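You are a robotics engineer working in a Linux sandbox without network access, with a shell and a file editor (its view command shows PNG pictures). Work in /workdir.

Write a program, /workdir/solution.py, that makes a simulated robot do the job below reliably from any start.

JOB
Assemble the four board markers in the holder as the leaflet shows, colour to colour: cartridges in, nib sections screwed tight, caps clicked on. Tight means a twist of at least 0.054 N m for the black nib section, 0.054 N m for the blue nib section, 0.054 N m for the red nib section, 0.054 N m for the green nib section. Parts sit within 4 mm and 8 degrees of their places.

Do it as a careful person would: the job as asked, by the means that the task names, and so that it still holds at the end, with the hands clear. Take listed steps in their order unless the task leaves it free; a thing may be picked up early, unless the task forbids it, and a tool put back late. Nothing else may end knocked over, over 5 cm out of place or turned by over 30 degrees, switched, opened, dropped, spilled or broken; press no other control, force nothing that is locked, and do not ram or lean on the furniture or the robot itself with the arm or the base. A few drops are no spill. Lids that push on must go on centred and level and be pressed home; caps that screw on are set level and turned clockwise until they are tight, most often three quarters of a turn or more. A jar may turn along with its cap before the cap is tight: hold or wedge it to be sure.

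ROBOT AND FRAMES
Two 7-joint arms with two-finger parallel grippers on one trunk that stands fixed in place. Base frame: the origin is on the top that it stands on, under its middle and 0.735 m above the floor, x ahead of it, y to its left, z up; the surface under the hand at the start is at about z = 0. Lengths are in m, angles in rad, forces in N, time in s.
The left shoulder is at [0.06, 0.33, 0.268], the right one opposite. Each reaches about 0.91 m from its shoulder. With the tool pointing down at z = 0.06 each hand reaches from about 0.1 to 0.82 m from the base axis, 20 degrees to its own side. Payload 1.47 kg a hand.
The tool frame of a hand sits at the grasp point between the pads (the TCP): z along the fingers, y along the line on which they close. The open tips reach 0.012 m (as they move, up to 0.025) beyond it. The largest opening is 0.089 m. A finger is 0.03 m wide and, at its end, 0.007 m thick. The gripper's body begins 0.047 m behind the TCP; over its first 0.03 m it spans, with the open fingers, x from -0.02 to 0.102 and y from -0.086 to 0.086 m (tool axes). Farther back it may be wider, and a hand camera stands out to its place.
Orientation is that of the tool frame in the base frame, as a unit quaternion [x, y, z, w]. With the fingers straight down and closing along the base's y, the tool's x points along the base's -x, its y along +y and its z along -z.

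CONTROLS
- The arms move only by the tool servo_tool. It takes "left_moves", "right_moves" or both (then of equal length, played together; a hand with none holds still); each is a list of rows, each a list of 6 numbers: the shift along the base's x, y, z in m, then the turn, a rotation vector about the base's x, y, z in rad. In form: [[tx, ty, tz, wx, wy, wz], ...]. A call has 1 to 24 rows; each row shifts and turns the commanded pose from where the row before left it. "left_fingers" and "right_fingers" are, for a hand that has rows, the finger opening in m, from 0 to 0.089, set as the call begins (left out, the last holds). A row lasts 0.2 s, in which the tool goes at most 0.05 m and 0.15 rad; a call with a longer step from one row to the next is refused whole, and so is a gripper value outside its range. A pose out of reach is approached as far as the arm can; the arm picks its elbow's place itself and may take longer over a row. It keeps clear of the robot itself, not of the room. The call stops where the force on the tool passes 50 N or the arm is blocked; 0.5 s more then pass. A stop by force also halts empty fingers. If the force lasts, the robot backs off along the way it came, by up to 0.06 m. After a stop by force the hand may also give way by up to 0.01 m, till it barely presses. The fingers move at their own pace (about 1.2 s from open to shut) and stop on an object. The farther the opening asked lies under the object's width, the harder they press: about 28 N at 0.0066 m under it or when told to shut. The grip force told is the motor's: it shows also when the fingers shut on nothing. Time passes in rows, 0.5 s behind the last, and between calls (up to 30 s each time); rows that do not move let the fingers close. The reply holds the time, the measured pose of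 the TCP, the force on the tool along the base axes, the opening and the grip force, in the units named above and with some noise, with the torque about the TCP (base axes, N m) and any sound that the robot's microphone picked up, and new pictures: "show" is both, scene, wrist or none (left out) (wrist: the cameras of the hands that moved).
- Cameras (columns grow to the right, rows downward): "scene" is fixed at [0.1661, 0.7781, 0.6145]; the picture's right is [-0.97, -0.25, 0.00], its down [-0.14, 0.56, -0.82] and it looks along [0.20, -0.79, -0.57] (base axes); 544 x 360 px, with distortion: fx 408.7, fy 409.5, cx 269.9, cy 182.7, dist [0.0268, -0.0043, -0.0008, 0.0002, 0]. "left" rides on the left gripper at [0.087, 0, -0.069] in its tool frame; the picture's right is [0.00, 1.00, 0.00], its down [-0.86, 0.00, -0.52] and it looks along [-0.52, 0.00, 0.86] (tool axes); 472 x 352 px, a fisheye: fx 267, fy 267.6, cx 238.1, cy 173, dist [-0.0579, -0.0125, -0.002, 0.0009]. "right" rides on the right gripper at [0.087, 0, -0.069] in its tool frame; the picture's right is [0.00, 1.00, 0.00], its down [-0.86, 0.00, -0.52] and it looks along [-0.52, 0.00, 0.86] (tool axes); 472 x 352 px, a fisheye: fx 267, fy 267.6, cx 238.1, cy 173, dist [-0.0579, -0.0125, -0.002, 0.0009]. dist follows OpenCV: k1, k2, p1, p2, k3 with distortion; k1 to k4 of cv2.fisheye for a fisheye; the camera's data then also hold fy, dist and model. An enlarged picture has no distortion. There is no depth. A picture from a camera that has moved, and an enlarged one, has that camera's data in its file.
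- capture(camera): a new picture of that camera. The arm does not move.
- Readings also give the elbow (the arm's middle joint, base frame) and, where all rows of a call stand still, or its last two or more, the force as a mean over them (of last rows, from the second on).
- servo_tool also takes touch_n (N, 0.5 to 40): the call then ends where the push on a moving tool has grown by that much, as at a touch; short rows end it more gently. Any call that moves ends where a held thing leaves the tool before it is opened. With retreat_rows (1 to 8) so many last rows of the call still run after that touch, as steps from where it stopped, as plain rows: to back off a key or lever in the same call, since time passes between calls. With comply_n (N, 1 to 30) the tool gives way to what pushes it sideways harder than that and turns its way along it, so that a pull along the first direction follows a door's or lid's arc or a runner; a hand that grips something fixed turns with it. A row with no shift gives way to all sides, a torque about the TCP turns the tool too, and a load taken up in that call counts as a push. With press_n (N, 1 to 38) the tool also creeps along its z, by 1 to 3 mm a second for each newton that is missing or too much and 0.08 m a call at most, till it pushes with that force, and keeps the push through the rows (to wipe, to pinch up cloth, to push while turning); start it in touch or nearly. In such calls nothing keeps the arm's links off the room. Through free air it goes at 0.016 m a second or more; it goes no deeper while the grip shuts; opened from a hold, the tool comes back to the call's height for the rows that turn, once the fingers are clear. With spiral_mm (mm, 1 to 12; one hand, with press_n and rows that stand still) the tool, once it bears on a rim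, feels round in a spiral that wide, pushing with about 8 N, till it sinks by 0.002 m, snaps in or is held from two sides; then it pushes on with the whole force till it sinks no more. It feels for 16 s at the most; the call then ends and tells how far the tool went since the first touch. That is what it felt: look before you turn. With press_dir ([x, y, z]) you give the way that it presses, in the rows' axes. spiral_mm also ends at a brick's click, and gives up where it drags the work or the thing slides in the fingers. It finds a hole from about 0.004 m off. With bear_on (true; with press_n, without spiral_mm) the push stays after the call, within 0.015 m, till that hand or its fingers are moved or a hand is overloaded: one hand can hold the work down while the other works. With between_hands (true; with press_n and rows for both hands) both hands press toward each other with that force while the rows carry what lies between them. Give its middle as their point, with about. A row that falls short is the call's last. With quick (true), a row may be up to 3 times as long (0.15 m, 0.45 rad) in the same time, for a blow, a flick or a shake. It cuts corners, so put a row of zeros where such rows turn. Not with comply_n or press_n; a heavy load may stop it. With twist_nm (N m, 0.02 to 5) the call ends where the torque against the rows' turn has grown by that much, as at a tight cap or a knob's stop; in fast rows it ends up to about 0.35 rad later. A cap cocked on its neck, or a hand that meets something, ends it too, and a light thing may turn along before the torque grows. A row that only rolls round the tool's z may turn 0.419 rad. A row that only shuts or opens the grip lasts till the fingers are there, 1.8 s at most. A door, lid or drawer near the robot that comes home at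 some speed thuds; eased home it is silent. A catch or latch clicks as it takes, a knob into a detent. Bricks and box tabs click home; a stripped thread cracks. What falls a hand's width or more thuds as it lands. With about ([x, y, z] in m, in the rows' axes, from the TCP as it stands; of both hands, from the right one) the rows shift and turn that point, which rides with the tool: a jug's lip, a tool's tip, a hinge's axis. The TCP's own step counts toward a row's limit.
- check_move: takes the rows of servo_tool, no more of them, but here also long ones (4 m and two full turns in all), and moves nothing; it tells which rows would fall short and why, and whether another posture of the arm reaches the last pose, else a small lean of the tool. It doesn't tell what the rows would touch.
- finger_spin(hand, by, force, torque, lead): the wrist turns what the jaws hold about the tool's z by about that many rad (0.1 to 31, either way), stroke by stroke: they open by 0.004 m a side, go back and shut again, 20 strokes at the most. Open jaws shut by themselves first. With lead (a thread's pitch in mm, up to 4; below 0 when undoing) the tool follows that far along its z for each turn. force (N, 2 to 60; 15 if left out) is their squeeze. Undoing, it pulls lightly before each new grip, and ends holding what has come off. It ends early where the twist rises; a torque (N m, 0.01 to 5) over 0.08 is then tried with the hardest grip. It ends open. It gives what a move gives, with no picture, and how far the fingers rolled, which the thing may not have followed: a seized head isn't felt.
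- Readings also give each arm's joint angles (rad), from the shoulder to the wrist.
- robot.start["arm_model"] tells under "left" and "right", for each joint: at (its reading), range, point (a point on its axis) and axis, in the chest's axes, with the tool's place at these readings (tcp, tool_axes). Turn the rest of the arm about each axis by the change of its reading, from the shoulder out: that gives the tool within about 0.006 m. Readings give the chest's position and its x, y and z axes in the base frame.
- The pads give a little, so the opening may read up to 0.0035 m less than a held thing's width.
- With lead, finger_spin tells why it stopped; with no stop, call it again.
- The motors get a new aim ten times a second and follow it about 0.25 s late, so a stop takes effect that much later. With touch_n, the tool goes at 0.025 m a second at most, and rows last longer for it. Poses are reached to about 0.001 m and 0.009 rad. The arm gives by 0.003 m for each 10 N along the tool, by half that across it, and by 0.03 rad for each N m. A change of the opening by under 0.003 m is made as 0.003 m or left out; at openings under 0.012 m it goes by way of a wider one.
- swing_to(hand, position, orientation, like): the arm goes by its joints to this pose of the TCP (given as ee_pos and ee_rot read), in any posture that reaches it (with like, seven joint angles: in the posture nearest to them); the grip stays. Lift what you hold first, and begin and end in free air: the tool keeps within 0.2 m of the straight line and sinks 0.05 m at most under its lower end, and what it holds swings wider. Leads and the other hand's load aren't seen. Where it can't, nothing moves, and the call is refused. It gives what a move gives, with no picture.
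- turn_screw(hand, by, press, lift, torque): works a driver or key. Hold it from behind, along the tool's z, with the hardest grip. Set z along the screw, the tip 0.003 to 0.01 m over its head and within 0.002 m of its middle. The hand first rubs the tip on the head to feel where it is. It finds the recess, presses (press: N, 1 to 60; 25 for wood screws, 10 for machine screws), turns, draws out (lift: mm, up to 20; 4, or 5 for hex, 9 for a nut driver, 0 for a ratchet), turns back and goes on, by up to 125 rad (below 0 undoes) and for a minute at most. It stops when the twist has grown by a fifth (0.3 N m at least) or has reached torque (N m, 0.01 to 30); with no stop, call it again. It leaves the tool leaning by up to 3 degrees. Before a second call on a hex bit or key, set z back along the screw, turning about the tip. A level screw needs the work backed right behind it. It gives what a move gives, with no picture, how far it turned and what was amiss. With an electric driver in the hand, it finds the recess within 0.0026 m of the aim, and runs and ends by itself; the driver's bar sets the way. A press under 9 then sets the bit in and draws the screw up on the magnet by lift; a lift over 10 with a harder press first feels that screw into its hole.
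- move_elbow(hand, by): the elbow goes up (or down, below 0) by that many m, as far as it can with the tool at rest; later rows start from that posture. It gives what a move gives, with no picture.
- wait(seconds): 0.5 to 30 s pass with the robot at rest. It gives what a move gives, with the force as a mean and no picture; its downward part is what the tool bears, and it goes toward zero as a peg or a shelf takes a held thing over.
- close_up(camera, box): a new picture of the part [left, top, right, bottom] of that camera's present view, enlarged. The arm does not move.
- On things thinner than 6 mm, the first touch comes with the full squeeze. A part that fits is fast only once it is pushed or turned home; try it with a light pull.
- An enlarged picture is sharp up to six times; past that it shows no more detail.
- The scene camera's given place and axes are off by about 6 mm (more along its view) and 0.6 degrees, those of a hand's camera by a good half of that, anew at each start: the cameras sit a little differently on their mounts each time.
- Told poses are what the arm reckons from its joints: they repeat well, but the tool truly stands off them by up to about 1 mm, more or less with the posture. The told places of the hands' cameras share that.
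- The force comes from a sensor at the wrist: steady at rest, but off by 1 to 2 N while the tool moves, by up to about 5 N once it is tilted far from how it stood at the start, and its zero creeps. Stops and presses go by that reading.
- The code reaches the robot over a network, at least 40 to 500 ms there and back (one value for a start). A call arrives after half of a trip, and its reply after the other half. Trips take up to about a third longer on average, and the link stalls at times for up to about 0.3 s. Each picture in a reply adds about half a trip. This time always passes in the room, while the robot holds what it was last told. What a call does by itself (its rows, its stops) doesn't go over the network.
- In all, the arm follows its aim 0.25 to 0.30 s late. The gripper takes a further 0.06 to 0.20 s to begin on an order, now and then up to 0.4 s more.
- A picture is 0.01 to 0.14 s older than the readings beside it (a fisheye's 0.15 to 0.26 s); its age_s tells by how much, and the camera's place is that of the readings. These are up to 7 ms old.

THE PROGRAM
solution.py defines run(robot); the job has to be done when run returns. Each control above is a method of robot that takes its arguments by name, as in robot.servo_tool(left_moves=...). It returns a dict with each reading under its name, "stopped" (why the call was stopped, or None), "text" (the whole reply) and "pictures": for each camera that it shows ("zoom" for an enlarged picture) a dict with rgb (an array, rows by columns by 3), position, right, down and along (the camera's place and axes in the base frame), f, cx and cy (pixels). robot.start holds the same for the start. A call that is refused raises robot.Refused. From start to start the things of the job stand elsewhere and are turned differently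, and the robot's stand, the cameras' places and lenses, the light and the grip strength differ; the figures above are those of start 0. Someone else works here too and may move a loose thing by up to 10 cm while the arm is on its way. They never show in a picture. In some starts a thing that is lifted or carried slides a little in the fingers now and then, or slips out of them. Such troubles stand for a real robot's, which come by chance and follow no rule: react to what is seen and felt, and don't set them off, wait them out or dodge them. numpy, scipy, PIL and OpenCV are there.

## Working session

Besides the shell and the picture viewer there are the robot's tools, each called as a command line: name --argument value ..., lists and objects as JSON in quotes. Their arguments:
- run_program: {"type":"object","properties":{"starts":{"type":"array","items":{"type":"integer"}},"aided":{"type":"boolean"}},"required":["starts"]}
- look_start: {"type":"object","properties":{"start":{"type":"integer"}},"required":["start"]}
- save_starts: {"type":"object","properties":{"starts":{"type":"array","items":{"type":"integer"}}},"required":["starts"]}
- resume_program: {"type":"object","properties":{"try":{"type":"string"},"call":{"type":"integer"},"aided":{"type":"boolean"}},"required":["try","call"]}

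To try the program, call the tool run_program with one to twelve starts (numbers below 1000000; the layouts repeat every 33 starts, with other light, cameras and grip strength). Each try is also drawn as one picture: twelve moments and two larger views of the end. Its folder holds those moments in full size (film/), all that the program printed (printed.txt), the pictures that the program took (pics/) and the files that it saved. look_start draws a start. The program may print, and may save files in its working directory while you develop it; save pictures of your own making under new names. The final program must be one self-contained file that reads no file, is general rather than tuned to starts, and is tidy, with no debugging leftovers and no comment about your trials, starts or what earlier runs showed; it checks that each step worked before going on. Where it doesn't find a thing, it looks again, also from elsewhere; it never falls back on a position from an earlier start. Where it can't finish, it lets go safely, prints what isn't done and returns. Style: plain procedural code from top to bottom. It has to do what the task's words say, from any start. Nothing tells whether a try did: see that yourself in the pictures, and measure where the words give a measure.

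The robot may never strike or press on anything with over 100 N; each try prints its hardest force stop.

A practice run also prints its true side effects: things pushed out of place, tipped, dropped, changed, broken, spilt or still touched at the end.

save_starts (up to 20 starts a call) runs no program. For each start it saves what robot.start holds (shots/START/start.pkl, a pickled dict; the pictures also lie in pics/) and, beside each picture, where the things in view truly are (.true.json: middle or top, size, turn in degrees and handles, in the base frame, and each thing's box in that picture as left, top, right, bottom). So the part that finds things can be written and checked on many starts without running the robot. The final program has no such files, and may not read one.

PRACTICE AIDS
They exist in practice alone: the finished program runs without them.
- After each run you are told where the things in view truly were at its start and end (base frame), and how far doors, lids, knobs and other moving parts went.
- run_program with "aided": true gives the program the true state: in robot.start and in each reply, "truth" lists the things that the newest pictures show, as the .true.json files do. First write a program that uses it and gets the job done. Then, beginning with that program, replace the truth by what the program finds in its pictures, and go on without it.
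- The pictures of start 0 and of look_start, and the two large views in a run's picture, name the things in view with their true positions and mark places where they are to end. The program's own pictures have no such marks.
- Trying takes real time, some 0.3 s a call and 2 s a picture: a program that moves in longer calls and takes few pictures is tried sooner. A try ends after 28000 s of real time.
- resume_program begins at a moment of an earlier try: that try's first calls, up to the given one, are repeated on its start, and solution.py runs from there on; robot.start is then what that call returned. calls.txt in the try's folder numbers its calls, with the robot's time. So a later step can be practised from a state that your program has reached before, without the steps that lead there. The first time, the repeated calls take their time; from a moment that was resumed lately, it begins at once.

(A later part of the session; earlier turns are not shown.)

View /workdir/tmp/m.png

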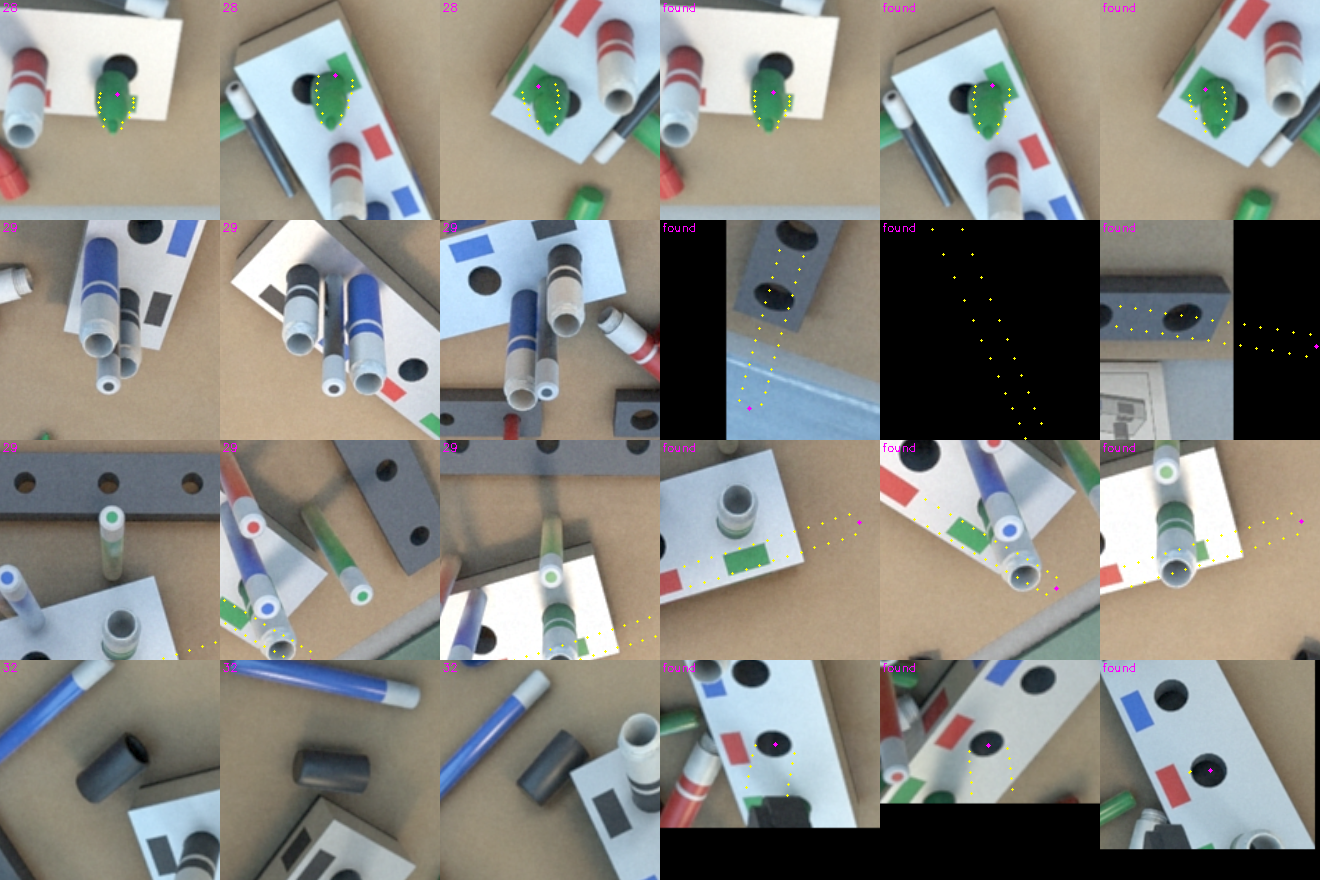

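```bash
cd /workdir; wc -l src/*.py; cat src/00_head.py src/10_kin.py src/20_shapes.py src/30_motion.py
```

```text
   20 src/00_head.py
  126 src/10_kin.py
  237 src/20_shapes.py
  137 src/30_motion.py
   72 src/40_look.py
  216 src/45_fit.py
  163 src/50_find.py
  127 src/55_search.py
  210 src/60_plan.py
  270 src/70_handle.py
  158 src/80_top.py
   53 src/90_job.py
 1789 total
"""Assembles four refillable board markers in their holder.

One arm works at a time while the other is parked. Everything is found with the hand cameras, which are first
calibrated on their own fingers. Lengths are in m, angles in rad, forces in N, all in the base frame.
"""
import itertools

import cv2
import numpy as np
from scipy import ndimage
from scipy.spatial.transform import Rotation

HANDS = ('left', 'right')
OTHER = {'left': 'right', 'right': 'left'}
COLOURS = ('black', 'blue', 'red', 'green')
KINDS = ('barrel', 'cartridge', 'nib', 'cap')
UP = np.array([0.0, 0.0, 1.0])

# What is known of the robot and the scene; run() fills it.
world = {}
# ---------------------------------------------------------------- geometry and arm kinematics
SHOULDER = {'left': np.array([0.06, 0.33, 0.268]), 'right': np.array([0.06, -0.33, 0.268])}
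SIGN = {'left': np.array([-1, 1, -1, 1, -1, 1, -1.0]), 'right': np.ones(7)}
Q_LO = np.array([-3.0, -1.9, -3.0, 0.5, -3.0, -1.3, -2.9])
Q_HI = np.array([3.0, 1.9, 3.0, 3.1, 3.0, 3.0, 2.9])
PARKED = {'left': np.array([-0.9, -0.7, 0, 2.0, 0, 1.84, 0]), 'right': np.array([0, -0.7, 0, 2.0, 0, 1.84, 0])}
UPPER = np.array([0.0525, 0, 0.293])
FORE = np.array([-0.0775, 0, 0.3425])
WRIST = np.array([-0.076, 0, 0.247])
TOOL0 = np.diag([-1.0, -1.0, 1.0])


def unit(v):
    v = np.asarray(v, float)
    return v / np.maximum(np.linalg.norm(v, axis=-1, keepdims=True), 1e-12)


def heading(azimuth):
    return np.array([np.cos(azimuth), np.sin(azimuth), 0.0])


def frame(z, x):
    """Axes (as columns) with the given z, and x as near as it can be to the given one."""
    z = unit(z)
    y = np.cross(z, x)
    y = unit(y if np.linalg.norm(y) > 1e-6 else np.cross(z, np.roll(x, 1)))
    return np.column_stack([np.cross(y, z), y, z])


def turn_about(axis, a):
    """Rotation matrices by the angles a about the axis 0, 1 or 2."""
    a = np.asarray(a, float)
    i, j = (axis + 1) % 3, (axis + 2) % 3
    m = np.zeros(a.shape + (3, 3))
    m[..., axis, axis] = 1
    m[..., i, i] = m[..., j, j] = np.cos(a)
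    m[..., j, i] = np.sin(a)
    m[..., i, j] = -np.sin(a)
    return m


def turn_between(a, b):
    """The shortest rotation that takes the direction a to b."""
    axis = np.cross(a, b)
    return Rotation.from_rotvec(unit(axis) * np.arctan2(np.linalg.norm(axis), np.dot(a, b))).as_matrix()


def angle_between(a, b):
    return np.arccos(np.clip((unit(a) * unit(b)).sum(-1), -1, 1))


def forward(hand, q):
    """Elbow, wrist, tool pose and joint axes for the postures q (n by 7)."""
    q = np.atleast_2d(q) * SIGN[hand]
    links = [turn_about(2, q[:, 0])]
    for i in range(1, 7):
        links.append(links[-1] @ turn_about(2 - i % 2, q[:, i]))
    elbow = SHOULDER[hand] + links[2] @ UPPER
    wrist = elbow + links[3] @ FORE
    return dict(elbow=elbow, forearm=elbow + links[3] @ (FORE * [1, 0, 0.25]), wrist=wrist,
                p=wrist + links[5] @ WRIST, R=links[6] @ TOOL0,
                axes=np.stack([m[:, :, 2 - i % 2] * SIGN[hand][i] for i, m in enumerate(links)], 1))


def inverse(hand, p, R):
    """Postures within the joints' ranges that reach the pose, for a range of angles of the last joint."""
    q7 = np.linspace(-2.8, 2.8, 81)
    r6 = R @ TOOL0 @ turn_about(2, -q7)
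    w = p - r6 @ WRIST - SHOULDER[hand]
    la, lb = np.linalg.norm(UPPER), np.linalg.norm(FORE)
    c = ((w * w).sum(1) - la * la - lb * lb) / (2 * la * lb)
    q4 = np.arccos(np.clip(c, -1, 1)) + np.arctan2(UPPER[0], UPPER[2]) - np.arctan2(FORE[0], FORE[2])
    r4 = turn_about(1, q4)
    v = unit(UPPER + r4 @ FORE)
    side = np.cross([0, 1.0, 0], v)
    n, y6 = unit(w), r6[:, :, 1]
    ny = (n * y6).sum(1)
    e1 = y6 - n * ny[:, None]
    k = -(r4[:, :, 2] * v).sum(1) * ny / ((r4[:, :, 2] * side).sum(1) * np.linalg.norm(e1, axis=1) + 1e-12)
    ok = (np.abs(c) < 1) & (np.abs(k) < 1)
    q7, r6, q4, r4, v, side, n, e1, k = (a[ok] for a in (q7, r6, q4, r4, v, side, n, unit(e1), k))
    found = []
    for s in (1, -1):
        e = k[:, None] * e1 + s * np.sqrt(1 - k * k)[:, None] * np.cross(n, e1)
        r3 = np.stack([n, e, np.cross(n, e)], 2) @ np.stack([v, side, np.cross(v, side)], 1)
        m = np.swapaxes(r3 @ r4, 1, 2) @ r6
        q5 = np.arctan2(-m[:, 0, 1], m[:, 1, 1])
        q6 = np.arctan2(-m[:, 2, 0], m[:, 2, 2])
        for t in (1, -1):
            q1 = np.arctan2(t * r3[:, 1, 2], t * r3[:, 0, 2])
            q2 = t * np.arccos(np.clip(r3[:, 2, 2], -1, 1))
            q3 = np.arctan2(t * r3[:, 2, 1], -t * r3[:, 2, 0])
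            found.append(np.stack([q1, q2, q3, q4, q5, q6, q7], 1))
    q = np.concatenate(found) * SIGN[hand]
    return q[in_range(q)]


def in_range(q):
    return ((q > Q_LO) & (q < Q_HI)).all(-1)


def slide(hand, q, shift):
    """The postures that a straight shift of the tool leads through from each of q, and whether it gets there."""
    start = forward(hand, q)
    count = int(np.linalg.norm(shift) / 0.02) + 1
    way = []
    for i in range(1, count + 1):
        goal = start['p'] + np.asarray(shift) * i / count
        for _ in range(2):
            f = forward(hand, q)
            pivots = np.stack([np.broadcast_to(SHOULDER[hand], goal.shape)] * 3
                              + [f['elbow'], f['wrist'], f['wrist'], f['p']], 1)
            jacobian = np.concatenate([np.cross(f['axes'], f['p'][:, None] - pivots), f['axes']], 2)
            error = np.c_[goal - f['p'], 0.5 * np.cross(f['R'], start['R'], axis=1).sum(2)]
            normal = np.swapaxes(jacobian, 1, 2) @ jacobian + 1e-3 * np.eye(6)
            q = q + (jacobian @ np.linalg.solve(normal, error[:, :, None]))[:, :, 0]
        way.append(q)
    arrived = np.linalg.norm(forward(hand, q)['p'] - goal, axis=1) < 0.0005
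    return np.array(way), arrived & in_range(np.array(way)).all(0)


def strain(hand, q):
    """How awkward the postures are: near a joint's limit, elbow low, or links twisted."""
    margin = np.minimum(q - Q_LO, Q_HI - q)
    return (4 * (np.maximum(0, 0.6 - margin) ** 2).sum(1) + 3 * (0.57 - forward(hand, q)['elbow'][:, 2])
            + 0.25 * np.abs(q[:, 2]) + 0.1 * np.abs(q[:, 4]))
# ---------------------------------------------------------------- shapes and clearance
NIB_POINT = [('side', 0.019, 0.028, 0.0084, 0.0084, 2), ('side', 0.028, 0.037, 0.0084, 0.0044, 3),
             ('side', 0.038, 0.042, 0.0027, 0.0027, 1), ('side', 0.042, 0.046, 0.0027, 0.001, 1), ('head', 0.046, 0.001)]

# A part's pose is the middle of its lower end ('base') and the direction from there to its upper end ('axis').
# body: cylinders (from, to, radius) along the axis.
# edges, held, seated: its edges as they show when it is loose and, where that differs, held or in the holder. They go
#     by their look: it has its 'colour' inside them, it is 'pale' there, or there is just some 'contrast'. An edge is
#     ('side', from, to, radius there, radius there, number of probes) or (what, place, radius) of its 'foot', its
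#     'head', the 'band' where its colour ends or the 'dot' in its head.
# rest, dip: the height of its base and the slope of its axis when it lies.
# hue: the length of its coloured stretch. spot: the place where that is looked for. grip: the stretch of the axis that the pads hold.
# seat: the height of its base over the holder's foot when it is let go. entry: how far above that it first meets
#     what it goes into or onto. home: how far below that it ends.
SHAPES = {
    'barrel': dict(body=[(0, 0.093, 0.0098)],
                   edges=dict(colour=[('side', 0.026, 0.044, 0.0098, 0.0098, 4), ('band', 0.060, 0.0096)],
                              pale=[('side', 0.062, 0.085, 0.0098, 0.0098, 4), ('head', 0.093, 0.0084),
                                    ('dot', 0.0925, 0.0064)]),
                   held=dict(colour=[('band', 0.060, 0.0096)], pale=[('head', 0.093, 0.0084), ('dot', 0.0925, 0.0064)],
                             contrast=[('side', 0.002, 0.044, 0.0098, 0.0098, 6)] + [('foot', 0, 0.0098)] * 2),
                   seated=dict(colour=[('side', 0.026, 0.044, 0.0098, 0.0098, 4), ('band', 0.060, 0.0096)],
                               pale=[('dot', 0.0925, 0.0064)],
                               contrast=[('side', 0.062, 0.085, 0.0098, 0.0098, 3), ('head', 0.093, 0.0084)]),
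                   rest=0.0098, dip=0, hue=0.06, spot=0.036, grip=(0.052, 0.085), seat=0.006, entry=0.026, home=0),
    'cartridge': dict(body=[(0, 0.103, 0.0058)],
                      edges=dict(colour=[('side', 0.025, 0.08, 0.0058, 0.0058, 6), ('band', 0.081, 0.0058)],
                                 pale=[('side', 0.084, 0.103, 0.0058, 0.0058, 2), ('head', 0.103, 0.0058),
                                       ('dot', 0.103, 0.0027)]),
                      held=dict(colour=[('band', 0.081, 0.0058)],
                                contrast=[('side', 0.002, 0.075, 0.0058, 0.0058, 6), ('head', 0.103, 0.0058)]
                                + [('foot', 0, 0.0058)] * 2),
                      seated=dict(pale=[('dot', 0.103, 0.0027)]),
                      rest=0.0058, dip=0, hue=0.081, spot=0.062, grip=(0.069, 0.103), seat=0.035, entry=0.064, home=0.025),
    'nib': dict(body=[(0, 0.0182, 0.0098), (0.0182, 0.031, 0.0083), (0.031, 0.046, 0.005)],
                edges=dict(colour=[('side', 0, 0.0182, 0.0098, 0.0098, 4), ('foot', 0, 0.0098)] + NIB_POINT),
                held=dict(contrast=[('foot', 0, 0.0097), ('head', 0.046, 0.001)] + NIB_POINT),
                rest=0.0122, dip=0.14, hue=0.038, spot=0.014, grip=(0.001, 0.018), seat=0.097, entry=0.016, home=0.006),
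    'cap': dict(body=[(0, 0.038, 0.0108)],
                edges=dict(colour=[('side', 0, 0.036, 0.0108, 0.0101, 8), ('foot', 0, 0.0108), ('head', 0.0375, 0.0096)]),
                held=dict(contrast=[('side', 0, 0.036, 0.0108, 0.0101, 3), ('dot', 0, 0.0088)]
                          + [('foot', 0, 0.0108), ('head', 0.0375, 0.0096)] * 2),
                rest=0.0108, dip=0.02, hue=0.038, spot=0.019, grip=(0.002, 0.036), seat=0.111, entry=0.026, home=0.002),
}
HOLDER_HALF = np.array([0.105, 0.032, 0.016])
HOLE_PLACES = (-0.075, -0.025, 0.025, 0.075)
TAG_PLACE = -0.022
BOARD_HALF = np.array([0.17, 0.26, 0.004])
BOARD_TOP = 0.008
RACK_PLACE = 0.12
RACK_SLOTS = np.array([-0.2, -0.15, -0.1, -0.05, 0.05, 0.1, 0.15, 0.2])
RACK_HALF = np.array([0.018, 0.097, 0.008])
LEAFLET_LEAN = 0.53
FULLY_OPEN = 0.089
FAR = 0.03
TALLEST = 0.16
NIB_SHOULDER = 0.0182
THREAD_PITCH = 0.002
CAMERA_PLACE = np.array([0.0866, 0, -0.0696])
CAMERA_AXES = np.array([[0, -0.856, -0.517], [1, 0, 0], [0, -0.517, 0.856]])
# The edges of a finger that its camera sees against the table, counted from the tip of its inner face.
FINGER_EDGES = np.array([[[15, 2, -1.4], [15, 7.3, -1.4]], [[15, 7.3, -1.4], [15, 7.3, -17.4]],
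                         [[15, 7.8, -19], [15, 10.3, -19]], [[15, 10.8, -20.4], [15, 10.8, -31.4]],
                         [[-12, 0, -1.6], [12, 0, -1.6]], [[-14.3, 0, -31.4], [-14.3, 0, -4.4]]]) / 1000


def length_of(kind):
    return SHAPES[kind]['body'][-1][1]


def radius_of(kind):
    return SHAPES[kind]['body'][0][2]


def is_long(kind):
    return length_of(kind) > 0.05


def middle_of(part):
    return part['base'] + part['axis'] * length_of(part['kind']) / 2


def fingertip(opening):
    """How far the finger tips reach beyond the TCP."""
    return np.interp(opening, [0.02, 0.03, 0.04, 0.06, 0.089], [0.0255, 0.0251, 0.0243, 0.0212, 0.012])


def gripper_balls(opening):
    """The gripper and the last link as rows of (x, y, z, radius) in the tool frame."""
    tip, inner = fingertip(opening), opening / 2
    knuckle = min(inner + 0.032, 0.068)
    side = [(x, inner + y, tip, 0) for x in np.linspace(-0.015, 0.015, 7) for y in (0, 0.0065)]
    side += [(x, inner + 0.0033, tip - 0.005, 0.0035) for x in np.linspace(-0.012, 0.012, 5)]
    side += [(x, inner + 0.007, tip - z, 0.0075) for x in (-0.009, 0, 0.009) for z in (0.015, 0.025, 0.035)]
    side += [(0, inner + 0.014, tip - 0.05, 0.017), (0, knuckle, tip - 0.067, 0.02), (0, knuckle - 0.012, -0.065, 0.023),
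             (0, 0.028, -0.066, 0.026), (0, 0.022, -0.095, 0.035)]
    middle = [(0, 0, -0.066, 0.026), (0, 0, -0.13, 0.054), (0, 0, -0.18, 0.056), (0, 0, -0.24, 0.06),
              (-0.038, 0, -0.086, 0.027), (-0.038, 0, -0.103, 0.027),
              (0.087, 0, -0.077, 0.03), (0.06, 0, -0.1, 0.022)]
    side = np.array(side)
    return np.vstack([side, side * [1, -1, 1, 1], middle])


def part_balls(part):
    """A part as rows of (x, y, z, radius), in the frame that its pose is given in."""
    return np.array([[*(part['base'] + part['axis'] * s), r] for a, b, r in SHAPES[part['kind']]['body']
                     for s in np.linspace(a + min(r, b - a) / 2, b - min(r, b - a) / 2, int((b - a) / 0.01) + 1)])


def in_base_frame(load, p, R):
    """A held part's pose for a pose of the tool."""
    return dict(load, base=p + R @ load['base'], axis=R @ load['axis'])


def box(middle, axes, half):
    return np.array(middle, float), axes, np.array(half, float), 0.0, False


def rod(a, b, radius, round_ends):
    a, b = np.array(a, float), np.array(b, float)
    core = 0.0 if round_ends else radius
    half = np.array([core, core, np.linalg.norm(b - a) / 2])
    return (a + b) / 2, frame(b - a, [1, 0, 0]), half, radius - core, not round_ends


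def part_solids(part):
    return [rod(part['base'] + part['axis'] * a, part['base'] + part['axis'] * b, r, False)
            for a, b, r in SHAPES[part['kind']]['body']]


def holder_solid():
    holder = world['holder']
    return box(holder['top'] - UP * HOLDER_HALF[2], holder['axes'], HOLDER_HALF)


def room_solids():
    """Table, window and wall and, placed by the racks, the board, the leaflets behind it and the work beside it."""
    solids = [box(middle, np.eye(3), [2, 2, 2]) for middle in ([0, 0, -2], [2.68, 0, 0], [0, -2.47, 0])]
    if 'board' not in world:
        return solids + [box([0.85, 0, 0], np.eye(3), [0.4, 2, 0.27])]
    middle, axes = world['board']
    lean = turn_about(1, LEAFLET_LEAN)
    for place, turn, half in (([0, 0, 0.004], np.eye(3), BOARD_HALF),
                              ([RACK_PLACE, 0.125, 0.016], np.eye(3), RACK_HALF),
                              ([RACK_PLACE, -0.125, 0.016], np.eye(3), RACK_HALF),
                              ([0.14, -0.62, 0] + lean @ [0.1, 0, 0.11], lean, [0.1, 0.29, 0.2]),
                              ([0, -0.582, 0.004], np.eye(3), [0.17, 0.3, 0.004]),
                              ([0.05, -0.608, 0], np.eye(3), [0.14, 0.3, 0.045]),
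                              ([0.05, -0.66, 0], np.eye(3), [0.24, 0.3, 0.08]),
                              ([-0.14, -0.59, 0], np.eye(3), [0.05, 0.3, 0.08])):
        solids.append(box(middle + axes @ place, axes @ turn, half))
    foot, axes = world['leaflet']
    return solids + [box(foot + axes @ lean @ [0.098, 0, 0.11], axes @ lean, [0.1, 0.213, 0.2])]


def robot_solids(hand, other_posture=None):
    """The robot's stand and the arm that is not this hand's, which is parked unless told otherwise."""
    other = OTHER[hand]
    f = forward(other, PARKED[other] if other_posture is None else other_posture)
    f = {name: value[0] for name, value in f.items()}
    z = f['R'][:, 2]
    solids = [rod(SHOULDER[h] * [1, 1, 0] + UP * low, SHOULDER[h] * [1, 1, 0] + UP * high, radius, False)
              for h in HANDS for low, high, radius in ((0, 0.17, 0.064), (0.17, 0.33, 0.07))]
    return solids + [rod([0, 0, 0], [0, 0, 0.09], 0.05, False), box([-0.015, 0, 0.105], np.eye(3), [0.08, 0.05, 0.02]),
                     rod([-0.02, 0, 0.12], [-0.16, 0, 0.62], 0.04, True), rod([-0.14, 0, 0.65], [-0.12, 0, 0.8], 0.09, True),
                     rod(SHOULDER[other], f['elbow'], 0.1, True), rod(f['elbow'], f['wrist'], 0.11, True),
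                     rod(f['p'] - 0.04 * z, f['p'] - 0.22 * z, 0.12, True)]


def thing_solids(without=None):
    """The holder and the parts, as far as their places are known."""
    solids = [holder_solid()] if 'holder' in world else []
    return solids + [solid for name, part in world['parts'].items() if name != without for solid in part_solids(part)]


def air_solids(hand):
    """What a travelling arm keeps clear of: it stays above all loose things, wherever they may be by now."""
    return room_solids() + robot_solids(hand) + [box([0.5, 0, 0], np.eye(3), [0.6, 2, TALLEST])]


def gap_to(solids, centres, radii):
    """The least distance, up to FAR, from each set of balls (the last but one axis of centres) to the solids."""
    flat = centres.reshape(-1, 3)
    r = np.broadcast_to(radii, centres.shape[:-1]).ravel()
    gap = np.full(len(flat), FAR)
    low, high = flat.T - r - FAR, flat.T + r + FAR
    lowest, highest = low.min(1), high.max(1)
    for middle, axes, half, rounding, is_cylinder in solids:
        extent = np.abs(axes) @ half + rounding
        if (lowest > middle + extent).any() or (highest < middle - extent).any():
            continue
        near = np.flatnonzero(((low < (middle + extent)[:, None]) & (high > (middle - extent)[:, None])).all(0))
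        if len(near):
            d = (flat[near] - middle) @ axes
            if is_cylinder:
                d[:, 0], d[:, 1] = np.hypot(d[:, 0], d[:, 1]), 0
            d = np.abs(d) - half
            distance = np.linalg.norm(np.maximum(d, 0), axis=1) + np.minimum(d.max(1), 0)
            gap[near] = np.minimum(gap[near], distance - rounding - r[near])
    return gap.reshape(centres.shape[:-1]).min(-1)


def placed(balls, p, R):
    """The centres of balls that ride with the tool, for one or many of its poses."""
    return balls[:, :3] @ np.swapaxes(R, -1, -2) + p[..., None, :]


def arm_gap(hand, q, balls, solids):
    """The clearance of the arm and of what rides with its tool, from the solids and from the arm itself."""
    f = forward(hand, q)
    tool = placed(balls, f['p'], f['R'])
    along = np.linspace(0, 1, 5)[:, None]
    arm = np.concatenate([f['elbow'][:, None], f['forearm'][:, None] * (1 - along) + f['wrist'][:, None] * along], 1)
    gap = np.minimum(gap_to(solids, tool, balls[:, 3]), gap_to(solids, arm, [0.085, 0.08, 0.065, 0.065, 0.07, 0.08]))
    upper = SHOULDER[hand] * (1 - along) + f['elbow'][:, None] * along
    big = balls[:, 3] > 0.015
    front = big & (balls[:, 2] > -0.12)
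    for own, radius, which in ((upper, 0.07, big), (arm[:, 1:5], 0.055, front)):
        apart = np.linalg.norm(tool[:, which, None] - own[:, None], axis=3) - balls[which, 3, None] - radius
        gap = np.minimum(gap, apart.min((1, 2)))
    return gap


def crowding(hand, q, balls):
    """A cost for postures that come near the robot itself, which keeps wide margins of its own."""
    wider = [(*solid[:3], solid[3] + 0.03, solid[4]) for solid in robot_solids(hand)]
    return 30 * np.maximum(0, 0.02 - arm_gap(hand, q, balls, wider))


def barred(hand, q):
    """Which of the postures are much like one that the arm has failed to get to or to come down from."""
    def landmarks(postures):
        f = forward(hand, postures)
        return np.stack([f['elbow'], f['wrist'], f['p'], f['p'] + f['R'] @ CAMERA_PLACE], 1)

    apart = np.linalg.norm(landmarks(q)[:, None] - landmarks(np.reshape(world['barred'][hand], (-1, 7))), axis=3)
    return (apart.max(2) < 0.06).any(1)
# ---------------------------------------------------------------- moving
def command(name, **arguments):
    world['reading'] = getattr(world['robot'], name)(**arguments)
    world['heard'] += ''.join(line for line in world['reading']['text'].splitlines() if 'heard' in line)
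    return world['reading']


def reading(hand, name):
    return np.array(world['reading'][hand + '_' + name], float)


def tool_pose(hand):
    return reading(hand, 'ee_pos'), Rotation.from_quat(reading(hand, 'ee_rot')).as_matrix()


def servo(hand, shift=(0, 0, 0), turn=(0, 0, 0), step=0.02, turn_step=0.1, rows=1, opening=None, **options):
    """Moves the tool straight in even rows, and tells why it was stopped, if it was."""
    count = int(max(rows, np.ceil(np.linalg.norm(shift) / step), np.ceil(np.linalg.norm(turn) / turn_step)))
    row = (np.r_[shift, turn] / count).tolist()
    if opening is not None:
        options[hand + '_fingers'] = float(opening)
    for done in range(0, count, 24):
        stopped = command('servo_tool', **{hand + '_moves': [row] * min(24, count - done)}, **options)['stopped']
        if stopped:
            return stopped
    return None


def servo_to(hand, p, R, **options):
    here, axes = tool_pose(hand)
    return servo(hand, p - here, Rotation.from_matrix(R @ axes.T).as_rotvec(), **options)


def settle_at(hand, p, R):
    """Brings the tool to a pose nearby, and tells whether it got there."""
    for _ in range(3):
        servo_to(hand, p, R)
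        if np.linalg.norm(tool_pose(hand)[0] - p) < 0.0007:
            break
    here, axes = tool_pose(hand)
    return np.linalg.norm(here - p) < 0.003 and np.abs(axes - R).max() < 0.04


def set_fingers(hand, opening):
    servo(hand, opening=opening)


def tool_balls(hand):
    """The gripper as it is now, with what it holds."""
    balls, load = gripper_balls(reading(hand, 'grip_width')), world['held'][hand]
    return np.vstack([balls, part_balls(load)]) if load else balls


def upward(R):
    """The steepest way up between the pads, per unit of height."""
    along_pads = UP - R[..., 1] * R[..., 2:, 1]
    return along_pads / along_pads[..., 2:]


def way_up(balls, p, R):
    """The shift that takes the balls above all loose things."""
    return upward(R) * max(TALLEST + 0.015 - (placed(balls, p, R)[:, 2] - balls[:, 3]).min(), 0.001)


def rise_clear(hand):
    """Lifts the tool straight up, above all loose things."""
    return not servo(hand, way_up(tool_balls(hand), *tool_pose(hand)))


def way_is_free(hand, corners, balls, solids, margin):
    """Whether the straight joint moves between the corners keep the margin, or what their two ends have of it."""
    at_ends = arm_gap(hand, corners[[0, -1]], balls, solids) - 0.003
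    for step in (0.25, 0.03):
        q = np.vstack([np.linspace(a, b, int(np.abs(b - a).max() / step) + 2) for a, b in zip(corners, corners[1:])])
        away = np.linalg.norm(q[:, None] - corners[[0, -1]], axis=2)
        needed = np.minimum(margin, (at_ends + 0.03 * away).min(1))
        if not (in_range(corners[1:]).all() and (arm_gap(hand, q, balls, solids) >= needed).all()):
            return False
    return True


def free_ways(hand, start, goal, balls, solids):
    """Yields free ways as lists of corner postures, the shorter ones first."""
    if way_is_free(hand, np.array([start, goal]), balls, solids, 0.015):
        yield [start, goal]
    for spread in (0.15, 0.3, 0.5, 0.8, 1.1):
        share = np.sort(world['chance'].uniform(0, 1, (120, 2, 1)), 1)
        aside = world['chance'].normal(0, spread, (120, 1, 7)) + world['chance'].normal(0, spread / 3, (120, 2, 7))
        ways = np.concatenate([np.tile(start, (120, 1, 1)), start + share * (goal - start) + aside,
                               np.tile(goal, (120, 1, 1))], 1)
        tools = forward(hand, ways.reshape(-1, 7))['p'].reshape(120, 4, 3)
        length = (np.linalg.norm(np.diff(ways, axis=1), axis=2) + 4 * np.linalg.norm(np.diff(tools, axis=1), axis=2)).sum(1)
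        for way in ways[np.argsort(length)]:
            if way_is_free(hand, way, balls, solids, 0.015):
                yield list(way)


def swing_along(hand, way):
    """Follows a way in swings that are short enough to keep to it, and that tip a load only a little each."""
    for a, b in zip(way, way[1:]):
        up = forward(hand, np.linspace(a, b, 9))['R'][:, 2]
        tipping = angle_between(up[:-1], up[1:]).max() * 8 if world['held'][hand] else 0
        for q in np.linspace(a, b, int(max(np.abs(b - a).max() / 1.2, tipping / 0.5)) + 2)[1:]:
            f = forward(hand, q)
            stopped = command('swing_to', hand=hand, position=f['p'][0].tolist(), like=q.tolist(),
                              orientation=Rotation.from_matrix(f['R'][0]).as_quat().tolist())['stopped']
            if stopped:
                return False
    return True


def travel(hand, goal, solids=()):
    """Takes the arm through free air to a posture, and tells whether it got there. One that it can't get to is barred."""
    balls, solids = tool_balls(hand), air_solids(hand) + list(solids)
    for attempt in range(3):
        ways = free_ways(hand, reading(hand, 'joint angles'), goal, balls, solids)
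        way = next(itertools.islice(ways, attempt, None), None)
        if way is None:
            break
        try:
            return swing_along(hand, way)
        except world['robot'].Refused:
            continue
    world['barred'][hand].append(goal)
    return False


def park(hand):
    """Takes an arm out of the way, minding the other one where it really is."""
    if np.abs(reading(hand, 'joint angles') - PARKED[hand]).max() < 0.25:
        return True
    return travel(hand, PARKED[hand], robot_solids(hand, reading(OTHER[hand], 'joint angles')))


def go_to(hand, posture):
    """Takes an arm to a posture, once the other one is parked."""
    return park(OTHER[hand]) and travel(hand, posture)
```

```bash
cd /workdir; cat src/40_look.py src/45_fit.py
```

```text
# ---------------------------------------------------------------- taking pictures
def read_lens(hand):
    """The hand camera's data, with its place in the tool frame."""
    picture = world['robot'].start['pictures'][hand]
    return dict(eye=CAMERA_PLACE, axes=CAMERA_AXES, dist=picture['dist'], size=np.array(picture['rgb'].shape[1::-1]),
                f=np.array([picture['f'], picture['fy']]), centre=np.array([picture['cx'], picture['cy']]))


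def close_up(hand, point, radius, masked=True):
    """An enlarged picture of the ball round a point, taken at rest, as a view: the picture with its camera's place."""
    lens = world['lens'][hand]
    command('wait', seconds=0.6)
    p, R = tool_pose(hand)
    ray = ((point - p) @ R - lens['eye']) @ lens['axes']
    off = angle_between(ray, [0, 0, 1])
    pixel = lens['centre'] + lens['f'] * unit(ray[:2]) * off * (1 + lens['dist'] @ off ** np.array([2, 4, 6, 8]))
    half = np.clip(lens['f'][0] * np.arctan2(radius, np.linalg.norm(ray)), 38, 150)
    pixel = np.clip(pixel, half, lens['size'] - half)
    reply = world['robot'].close_up(camera=hand, box=np.r_[pixel - half, pixel + half].round().astype(int).tolist())
    picture = reply['pictures']['zoom']
    return add_layers(dict(rgb=picture['rgb'], f=picture['f'], centre=np.array([picture['cx'], picture['cy']]),
                           eye=p + R @ lens['eye'], axes=R @ lens['axes'], hand=hand, p=p, R=R, masked=masked,
                           opening=reading(hand, 'grip_width')))


def viewpoints(hand, point, distance, count, below_middle=-0.25):
    """Postures from which the camera sees the point, from directions as unlike as can be.

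    The point lies by the given angle below the picture's middle; unless told otherwise, clear of the fingers.
    """
    lens = world['lens'][hand]
    sight = frame(CAMERA_AXES @ [0, np.sin(below_middle), np.cos(below_middle)], [1, 0, 0])
    solids, balls = air_solids(hand), tool_balls(hand)
    stand, things = robot_solids(hand), room_solids() + thing_solids()
    near = reading(hand, 'joint angles')
    options = []
    for slant, azimuth in itertools.product((0.25, 0.5), np.arange(12) * np.pi / 6):
        back = np.cos(slant) * UP + np.sin(slant) * heading(azimuth)
        line = point + np.linspace(0.03, distance, 40)[:, None] * back
        if gap_to(stand, line, 0.0) < 0.01:
            continue
        rolls = [frame(-back, heading(roll)) @ sight.T for roll in np.arange(6) * np.pi / 3]
        q = np.vstack([inverse(hand, point + distance * back - R @ lens['eye'], R) for R in rolls])
        cost = strain(hand, q) + 0.15 * np.linalg.norm(q - near, axis=1)
        best = np.argsort(cost)[:60:4]
        if len(best):
            q, cost = q[best], cost[best]
            fine = (arm_gap(hand, q, balls, solids) > 0.015) & (cost < 2.5) & ~barred(hand, q)
            cost = cost + 2 * crowding(hand, q, balls) + 10 * (gap_to(things, line, 0.0) < 0.012)
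            if fine.any():
                options.append((back, q[fine][cost[fine].argmin()], cost[fine].min()))
    if len(options) < count:
        return []
    backs, costs = np.array([o[0] for o in options]), np.array([o[2] for o in options])
    sets = np.array(list(itertools.combinations(range(len(options)), count)))
    apart = angle_between(backs[:, None], backs)[sets[:, :, None], sets[:, None]] + 9 * np.eye(count)
    return [options[i][1] for i in sets[np.argmax(apart.min((1, 2)) - 0.1 * costs[sets].mean(1))]]


def look_round(point, distance=0.47, radius=0.18):
    """Views of the table round a point from three sides."""
    for hand in HANDS:
        postures = viewpoints(hand, point, distance, 3)
        if postures:
            views = []
            while postures:
                here = reading(hand, 'joint angles')
                postures.sort(key=lambda q: -np.abs(q - here).max())
                if go_to(hand, postures.pop()):
                    views.append(close_up(hand, point, radius))
            return views
    return []
# ---------------------------------------------------------------- matching shapes to pictures
def add_layers(view):
    """Adds how light, how pale and how much like each colour every pixel is, blank where the gripper hides it."""
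    rgb = cv2.GaussianBlur(view['rgb'].astype(np.float32), (0, 0), 0.7) + 8
    r, g, b = np.moveaxis(rgb, 2, 0)
    view.update(light=np.log(rgb.max(2)), pale=np.log(rgb.min(2)), r=np.log(r), g=np.log(g), b=np.log(b))
    view['red'] = np.clip((1 - np.maximum(g, b) / r - 0.25) / 0.25, 0, 1)
    view['green'] = np.clip((1 - np.maximum(r, b) / g - 0.2) / 0.2, 0, 1)
    view['blue'] = np.clip((1 - np.maximum(r, g) / b - 0.22) / 0.25, 0, 1)
    hidden = np.zeros(r.shape, np.uint8)
    if view['masked']:
        for corners in finger_blocks(view['opening']):
            outline = cv2.convexHull(pixels_of(view, corners @ view['R'].T + view['p']).round().astype(np.int32))
            cv2.fillConvexPoly(hidden, outline, 1)
    usual = np.percentile(view['light'], 75)
    view['black'] = np.clip(usual - view['light'] - 0.1, 0, 1.5) * (1 - view['red'] - view['green'] - view['blue'])
    for layer in COLOURS + ('light', 'pale', 'r', 'g', 'b'):
        view[layer] = np.where(hidden, np.nan, view[layer]).astype(np.float32)
    return view


def finger_blocks(opening):
    """The corners, in the tool frame, of blocks that cover the fingers and their links."""
    tip, inner = fingertip(opening), opening / 2
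    blocks = [([-0.016, 0.016], [inner - 0.0005, inner + 0.008], [tip - 0.04, tip + 0.0005]),
              ([-0.012, 0.012], [inner, inner + 0.014], [tip - 0.04, tip - 0.009]),
              ([-0.02, 0.02], [inner, inner + 0.04], [-0.055, tip - 0.038])]
    return [np.array(list(itertools.product(*block))) * [1, side, 1] for block in blocks for side in (1, -1)]


def pixels_of(view, points):
    ahead = (points - view['eye']) @ view['axes']
    return view['centre'] + view['f'] * ahead[..., :2] / np.maximum(ahead[..., 2:], 1e-3)


def sample(view, layer, points):
    """A layer's values at the points (an array n by ... by 3); not a number where the view does not show them."""
    where = pixels_of(view, points).astype(np.float32).reshape(len(points), -1, 2)
    return cv2.remap(view[layer], where, None, cv2.INTER_LINEAR, borderValue=np.nan).reshape(points.shape[:-1])


def showing(views, point):
    """Those of the views that have the point in their picture, clear of its border."""
    around = point + 0.015 * np.vstack([np.eye(3), -np.eye(3)])
    return [view for view in views if np.isfinite(sample(view, 'pale', around[None])).all()]


def rise(view, layer, points, ways, widths):
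    """How much a layer rises across edges (n by m points, and the ways across them), from -1 to 1 for each width."""
    if layer == 'contrast':
        return np.minimum(np.linalg.norm([rise(view, c, points, ways, np.array(widths) * 0.4) for c in 'rgb'], axis=0), 1)
    across = ways[:, :, None] * np.array(widths)[:, None]
    difference = sample(view, layer, points[:, :, None] + across) - sample(view, layer, points[:, :, None] - across)
    return np.tanh(2 * difference).reshape(len(points), -1)


def agreement(responses):
    """One score for each pose, from the responses of its edges in the views; hidden edges count but little."""
    responses = np.concatenate(responses, 1)
    return 1.2 * np.nansum(responses, 1) / (np.isfinite(responses).sum(1) + 0.2 * responses.shape[1])


def widths_for(view, point):
    """Edges are probed the more widely, the farther off they are."""
    return np.array([0.002, 0.005, 0.011]) * (np.linalg.norm(point - view['eye']) + 0.03)


def climb(score, spread, rounds=14, count=100):
    """The offsets, of about the given spread, that get the best score (the cross-entropy method)."""
    mean, shape = np.zeros(len(spread)), np.eye(len(spread))
    for _ in range(rounds):
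        tries = world['chance'].multivariate_normal(mean, shape, count, method='eigh')
        tries[0] = mean
        best = tries[np.argsort(-score(tries * spread))[:count // 7]]
        shape = 0.3 * shape + 0.7 * (best - mean).T @ (best - mean) / len(best)
        mean = best.mean(0)
    return mean * spread


def camera_offset(views):
    """How far a hand's camera sits from its told place, by where it sees the fingers, and how well they match."""
    tip, inner = fingertip(views[0]['opening']), views[0]['opening'] / 2
    share = np.linspace(0.1, 0.9, 6)[:, None, None]
    points = (FINGER_EDGES[:, 0] * (1 - share) + FINGER_EDGES[:, 1] * share) + [0, inner, tip]
    outward = unit(np.cross(FINGER_EDGES[:, 1] - FINGER_EDGES[:, 0], points - CAMERA_PLACE))
    points, outward = (np.vstack([a, a * [1, -1, 1]]).reshape(-1, 3) for a in (points, outward))

    def score(offsets, widths):
        return agreement([rise(view, 'light', (points - offsets[:, None]) @ view['R'].T + view['p'],
                               outward[None] @ view['R'].T, widths) for view in views])

    rough = climb(lambda offsets: score(offsets, (0.0005, 0.0012, 0.0025)), np.full(3, 0.005), 10, 500)
    offset = rough + climb(lambda offsets: score(rough + offsets, (0.0002, 0.0005)), np.full(3, 0.001))
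    return offset, score(offset[None], (0.0004,))[0]


def holder_edges():
    """Points on the rims of the holes, the tags and the top itself, with the ways across them toward the white."""
    edges = []
    for x in HOLE_PLACES:
        edges += [([x, 0, 0] + 0.0102 * heading(a), heading(a)) for a in np.arange(8) * np.pi / 4]
        for side in (1, -1):
            edges += [([x + side * 0.012, TAG_PLACE + y, 0], [side, 0, 0]) for y in (-0.003, 0.003)]
            edges += [([x + along, TAG_PLACE + side * 0.006, 0], [0, side, 0]) for along in (-0.007, 0.007)]
            edges += [([x * 1.2, side * HOLDER_HALF[1], 0], [0, -side, 0]),
                      ([side * HOLDER_HALF[0], x / 3, 0], [-side, 0, 0])]
    return np.moveaxis(np.array(edges), 1, 0)


def holder_match(views, tops, axes, coarse=False):
    points, ways = (edges @ np.swapaxes(axes, 1, 2) for edges in holder_edges())
    return agreement([rise(view, 'pale', points + tops[:, None], ways,
                           (0.004,) if coarse else widths_for(view, tops[0])) for view in views])


def fit_holder(holder, views, spread):
    """The holder's best pose near a guess; the spread is that of its place in x, y and z and of its turn."""
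    def poses(offsets):
        return holder['top'] + offsets[:, :3], turn_about(2, offsets[:, 3]) @ holder['axes']

    tops, axes = poses(climb(lambda offsets: holder_match(views, *poses(offsets)), np.array(spread))[None])
    return dict(holder, top=tops[0], axes=axes[0], match=holder_match(views, tops, axes)[0])


def camera_turn(holder, views):
    """How a hand's camera is turned about the fingers from its told axes, by the holder in views from many sides."""
    points, ways = (edges @ holder['axes'].T for edges in holder_edges())

    def score(offsets):
        moved = holder['top'] + offsets[:, None, :3] + points + offsets[:, None, 3:4] * np.cross(UP, points)
        responses = []
        for view in views:
            turned = moved - np.cross((offsets[:, 4:] @ view['R'].T)[:, None], moved - view['p'])
            responses.append(rise(view, 'pale', turned, ways[None], widths_for(view, holder['top']) * 0.7))
        return agreement(responses) - 0.002 * ((offsets[:, 4:] / 0.006) ** 2).sum(1)

    return Rotation.from_rotvec(climb(score, np.array([0.001] * 3 + [0.006] * 4), 22, 140)[4:]).as_matrix()


def part_edges(edges, eye, bases, axes):
    """For n poses of a part: points on the given edges as they are seen from the eye, and the ways across them."""
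    sight = bases + axes * edges[0][1] - eye
    along = (sight * axes).sum(1, keepdims=True)
    distance = np.linalg.norm(sight - along * axes, axis=1, keepdims=True) + 1e-9
    away = (sight - along * axes) / distance
    side = np.cross(axes, away)
    cos = along / np.hypot(along, distance)
    onward = np.sqrt(1 - cos ** 2) * axes - cos * away
    probes = []
    for what, s, *sizes in edges:
        if what == 'side':
            end, r, end_r, count = sizes
            slope = (end_r - r) / (end - s)
            behind = np.clip((slope * along - r) / distance, -1, 1)
            for share, sign in itertools.product((np.arange(count) + 0.5) / count, (1, -1)):
                radial = behind * away + sign * np.sqrt(1 - behind ** 2) * side
                probes.append((s + share * (end - s), radial * (r + share * (end_r - r)), unit(slope * axes - radial)))
        elif what == 'dot':
            for a in np.arange(8) * np.pi / 4:
                radial = np.sin(a) * side + np.cos(a) * away
                probes.append((s, radial * sizes[0], radial * 0.5))
        else:
            sign = -1 if what == 'foot' else 1
            behind = -1 if what == 'band' else np.where(cos * sign > 0, -1, 1)
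            for a in np.linspace(-1.1, 1.1, 6 if sizes[0] > 0.003 else 2):
                inward = -axes if what == 'band' else -unit(np.abs(cos) * np.sin(a) * side + sign * np.cos(a) * onward)
                probes.append((s, sizes[0] * (np.sin(a) * side + np.cos(a) * behind * away), inward))
    return np.stack([bases + axes * s + radial for s, radial, _ in probes], 1), np.stack([way for *_, way in probes], 1)


def part_match(part, views, bases, axes, coarse=False):
    shape = SHAPES[part['kind']]
    looks = shape.get('held' if 'width' in part else 'seated' if 'sunk' in part else 'edges', shape['edges'])
    return agreement([rise(view, part['colour'] if look == 'colour' else look, *part_edges(edges, view['eye'], bases, axes),
                           (0.003,) if coarse else widths_for(view, bases[0]))
                      for view in views for look, edges in looks.items()])


def fit_part(part, views, axes, spread, pivot=None):
    """A part's best pose near a guess; the spread is that of its shifts along and its turns about the given axes.

    It turns about its middle, or about the place on its axis that the pivot gives.
    """
    spread, pivot = np.array(spread) + 1e-9, length_of(part['kind']) / 2 if pivot is None else pivot

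    def poses(offsets):
        turned = Rotation.from_rotvec(offsets[:, 3:] @ axes.T).apply(part['axis'])
        return part['base'] + offsets[:, :3] @ axes.T + (part['axis'] - turned) * pivot, turned

    def score(offsets):
        return part_match(part, views, *poses(offsets)) - 0.004 * ((offsets / spread) ** 2).sum(1)

    bases, turned = poses(climb(score, spread)[None])
    return dict(part, base=bases[0], axis=turned[0], match=part_match(part, views, bases, turned)[0])


def right_way_round(cap, views):
    """Above zero if the views show the cap's lower end to be the wider one and hollow, below zero if its upper end."""
    votes = []
    for view in views:
        sight = unit(middle_of(cap) - view['eye'])
        facing = sight @ cap['axis']
        near = -unit(sight - facing * cap['axis'])
        side = np.cross(near, cap['axis'])
        places, radii = np.array([0.002, 0.004, 0.006, 0.032, 0.034, 0.036]), np.linspace(0.008, 0.013, 26)
        across = cap['base'] + places[:, None, None, None] * cap['axis'] + np.outer([1, -1], radii)[:, :, None] * side
        falls = np.maximum(-np.diff(sample(view, cap['colour'], across), axis=2), 0) ** 2
        widths = ((falls * radii[1:]).sum(2) / (falls.sum(2) + 1e-9)).sum(1)
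        taper = np.median(widths[:3]) - np.median(widths[3:])
        votes.append(np.clip(taper / 0.0012, -1, 1) if abs(taper) < 0.003 else 0)
        a = np.linspace(-1.1, 1.1, 9)[:, None]
        end = cap['base'] + cap['axis'] * (0 if facing > 0 else length_of('cap')) + near * 0.0035
        light = sample(view, 'light', np.array([end + a * 0.003 * side,
                                                middle_of(cap) + 0.0104 * (np.cos(a) * near + np.sin(a) * side)]))
        votes.append(4 * facing * np.clip(np.percentile(light[1], 25) - np.median(light[0]) - 0.5, -0.5, 0.5))
    return np.nansum(votes)
```

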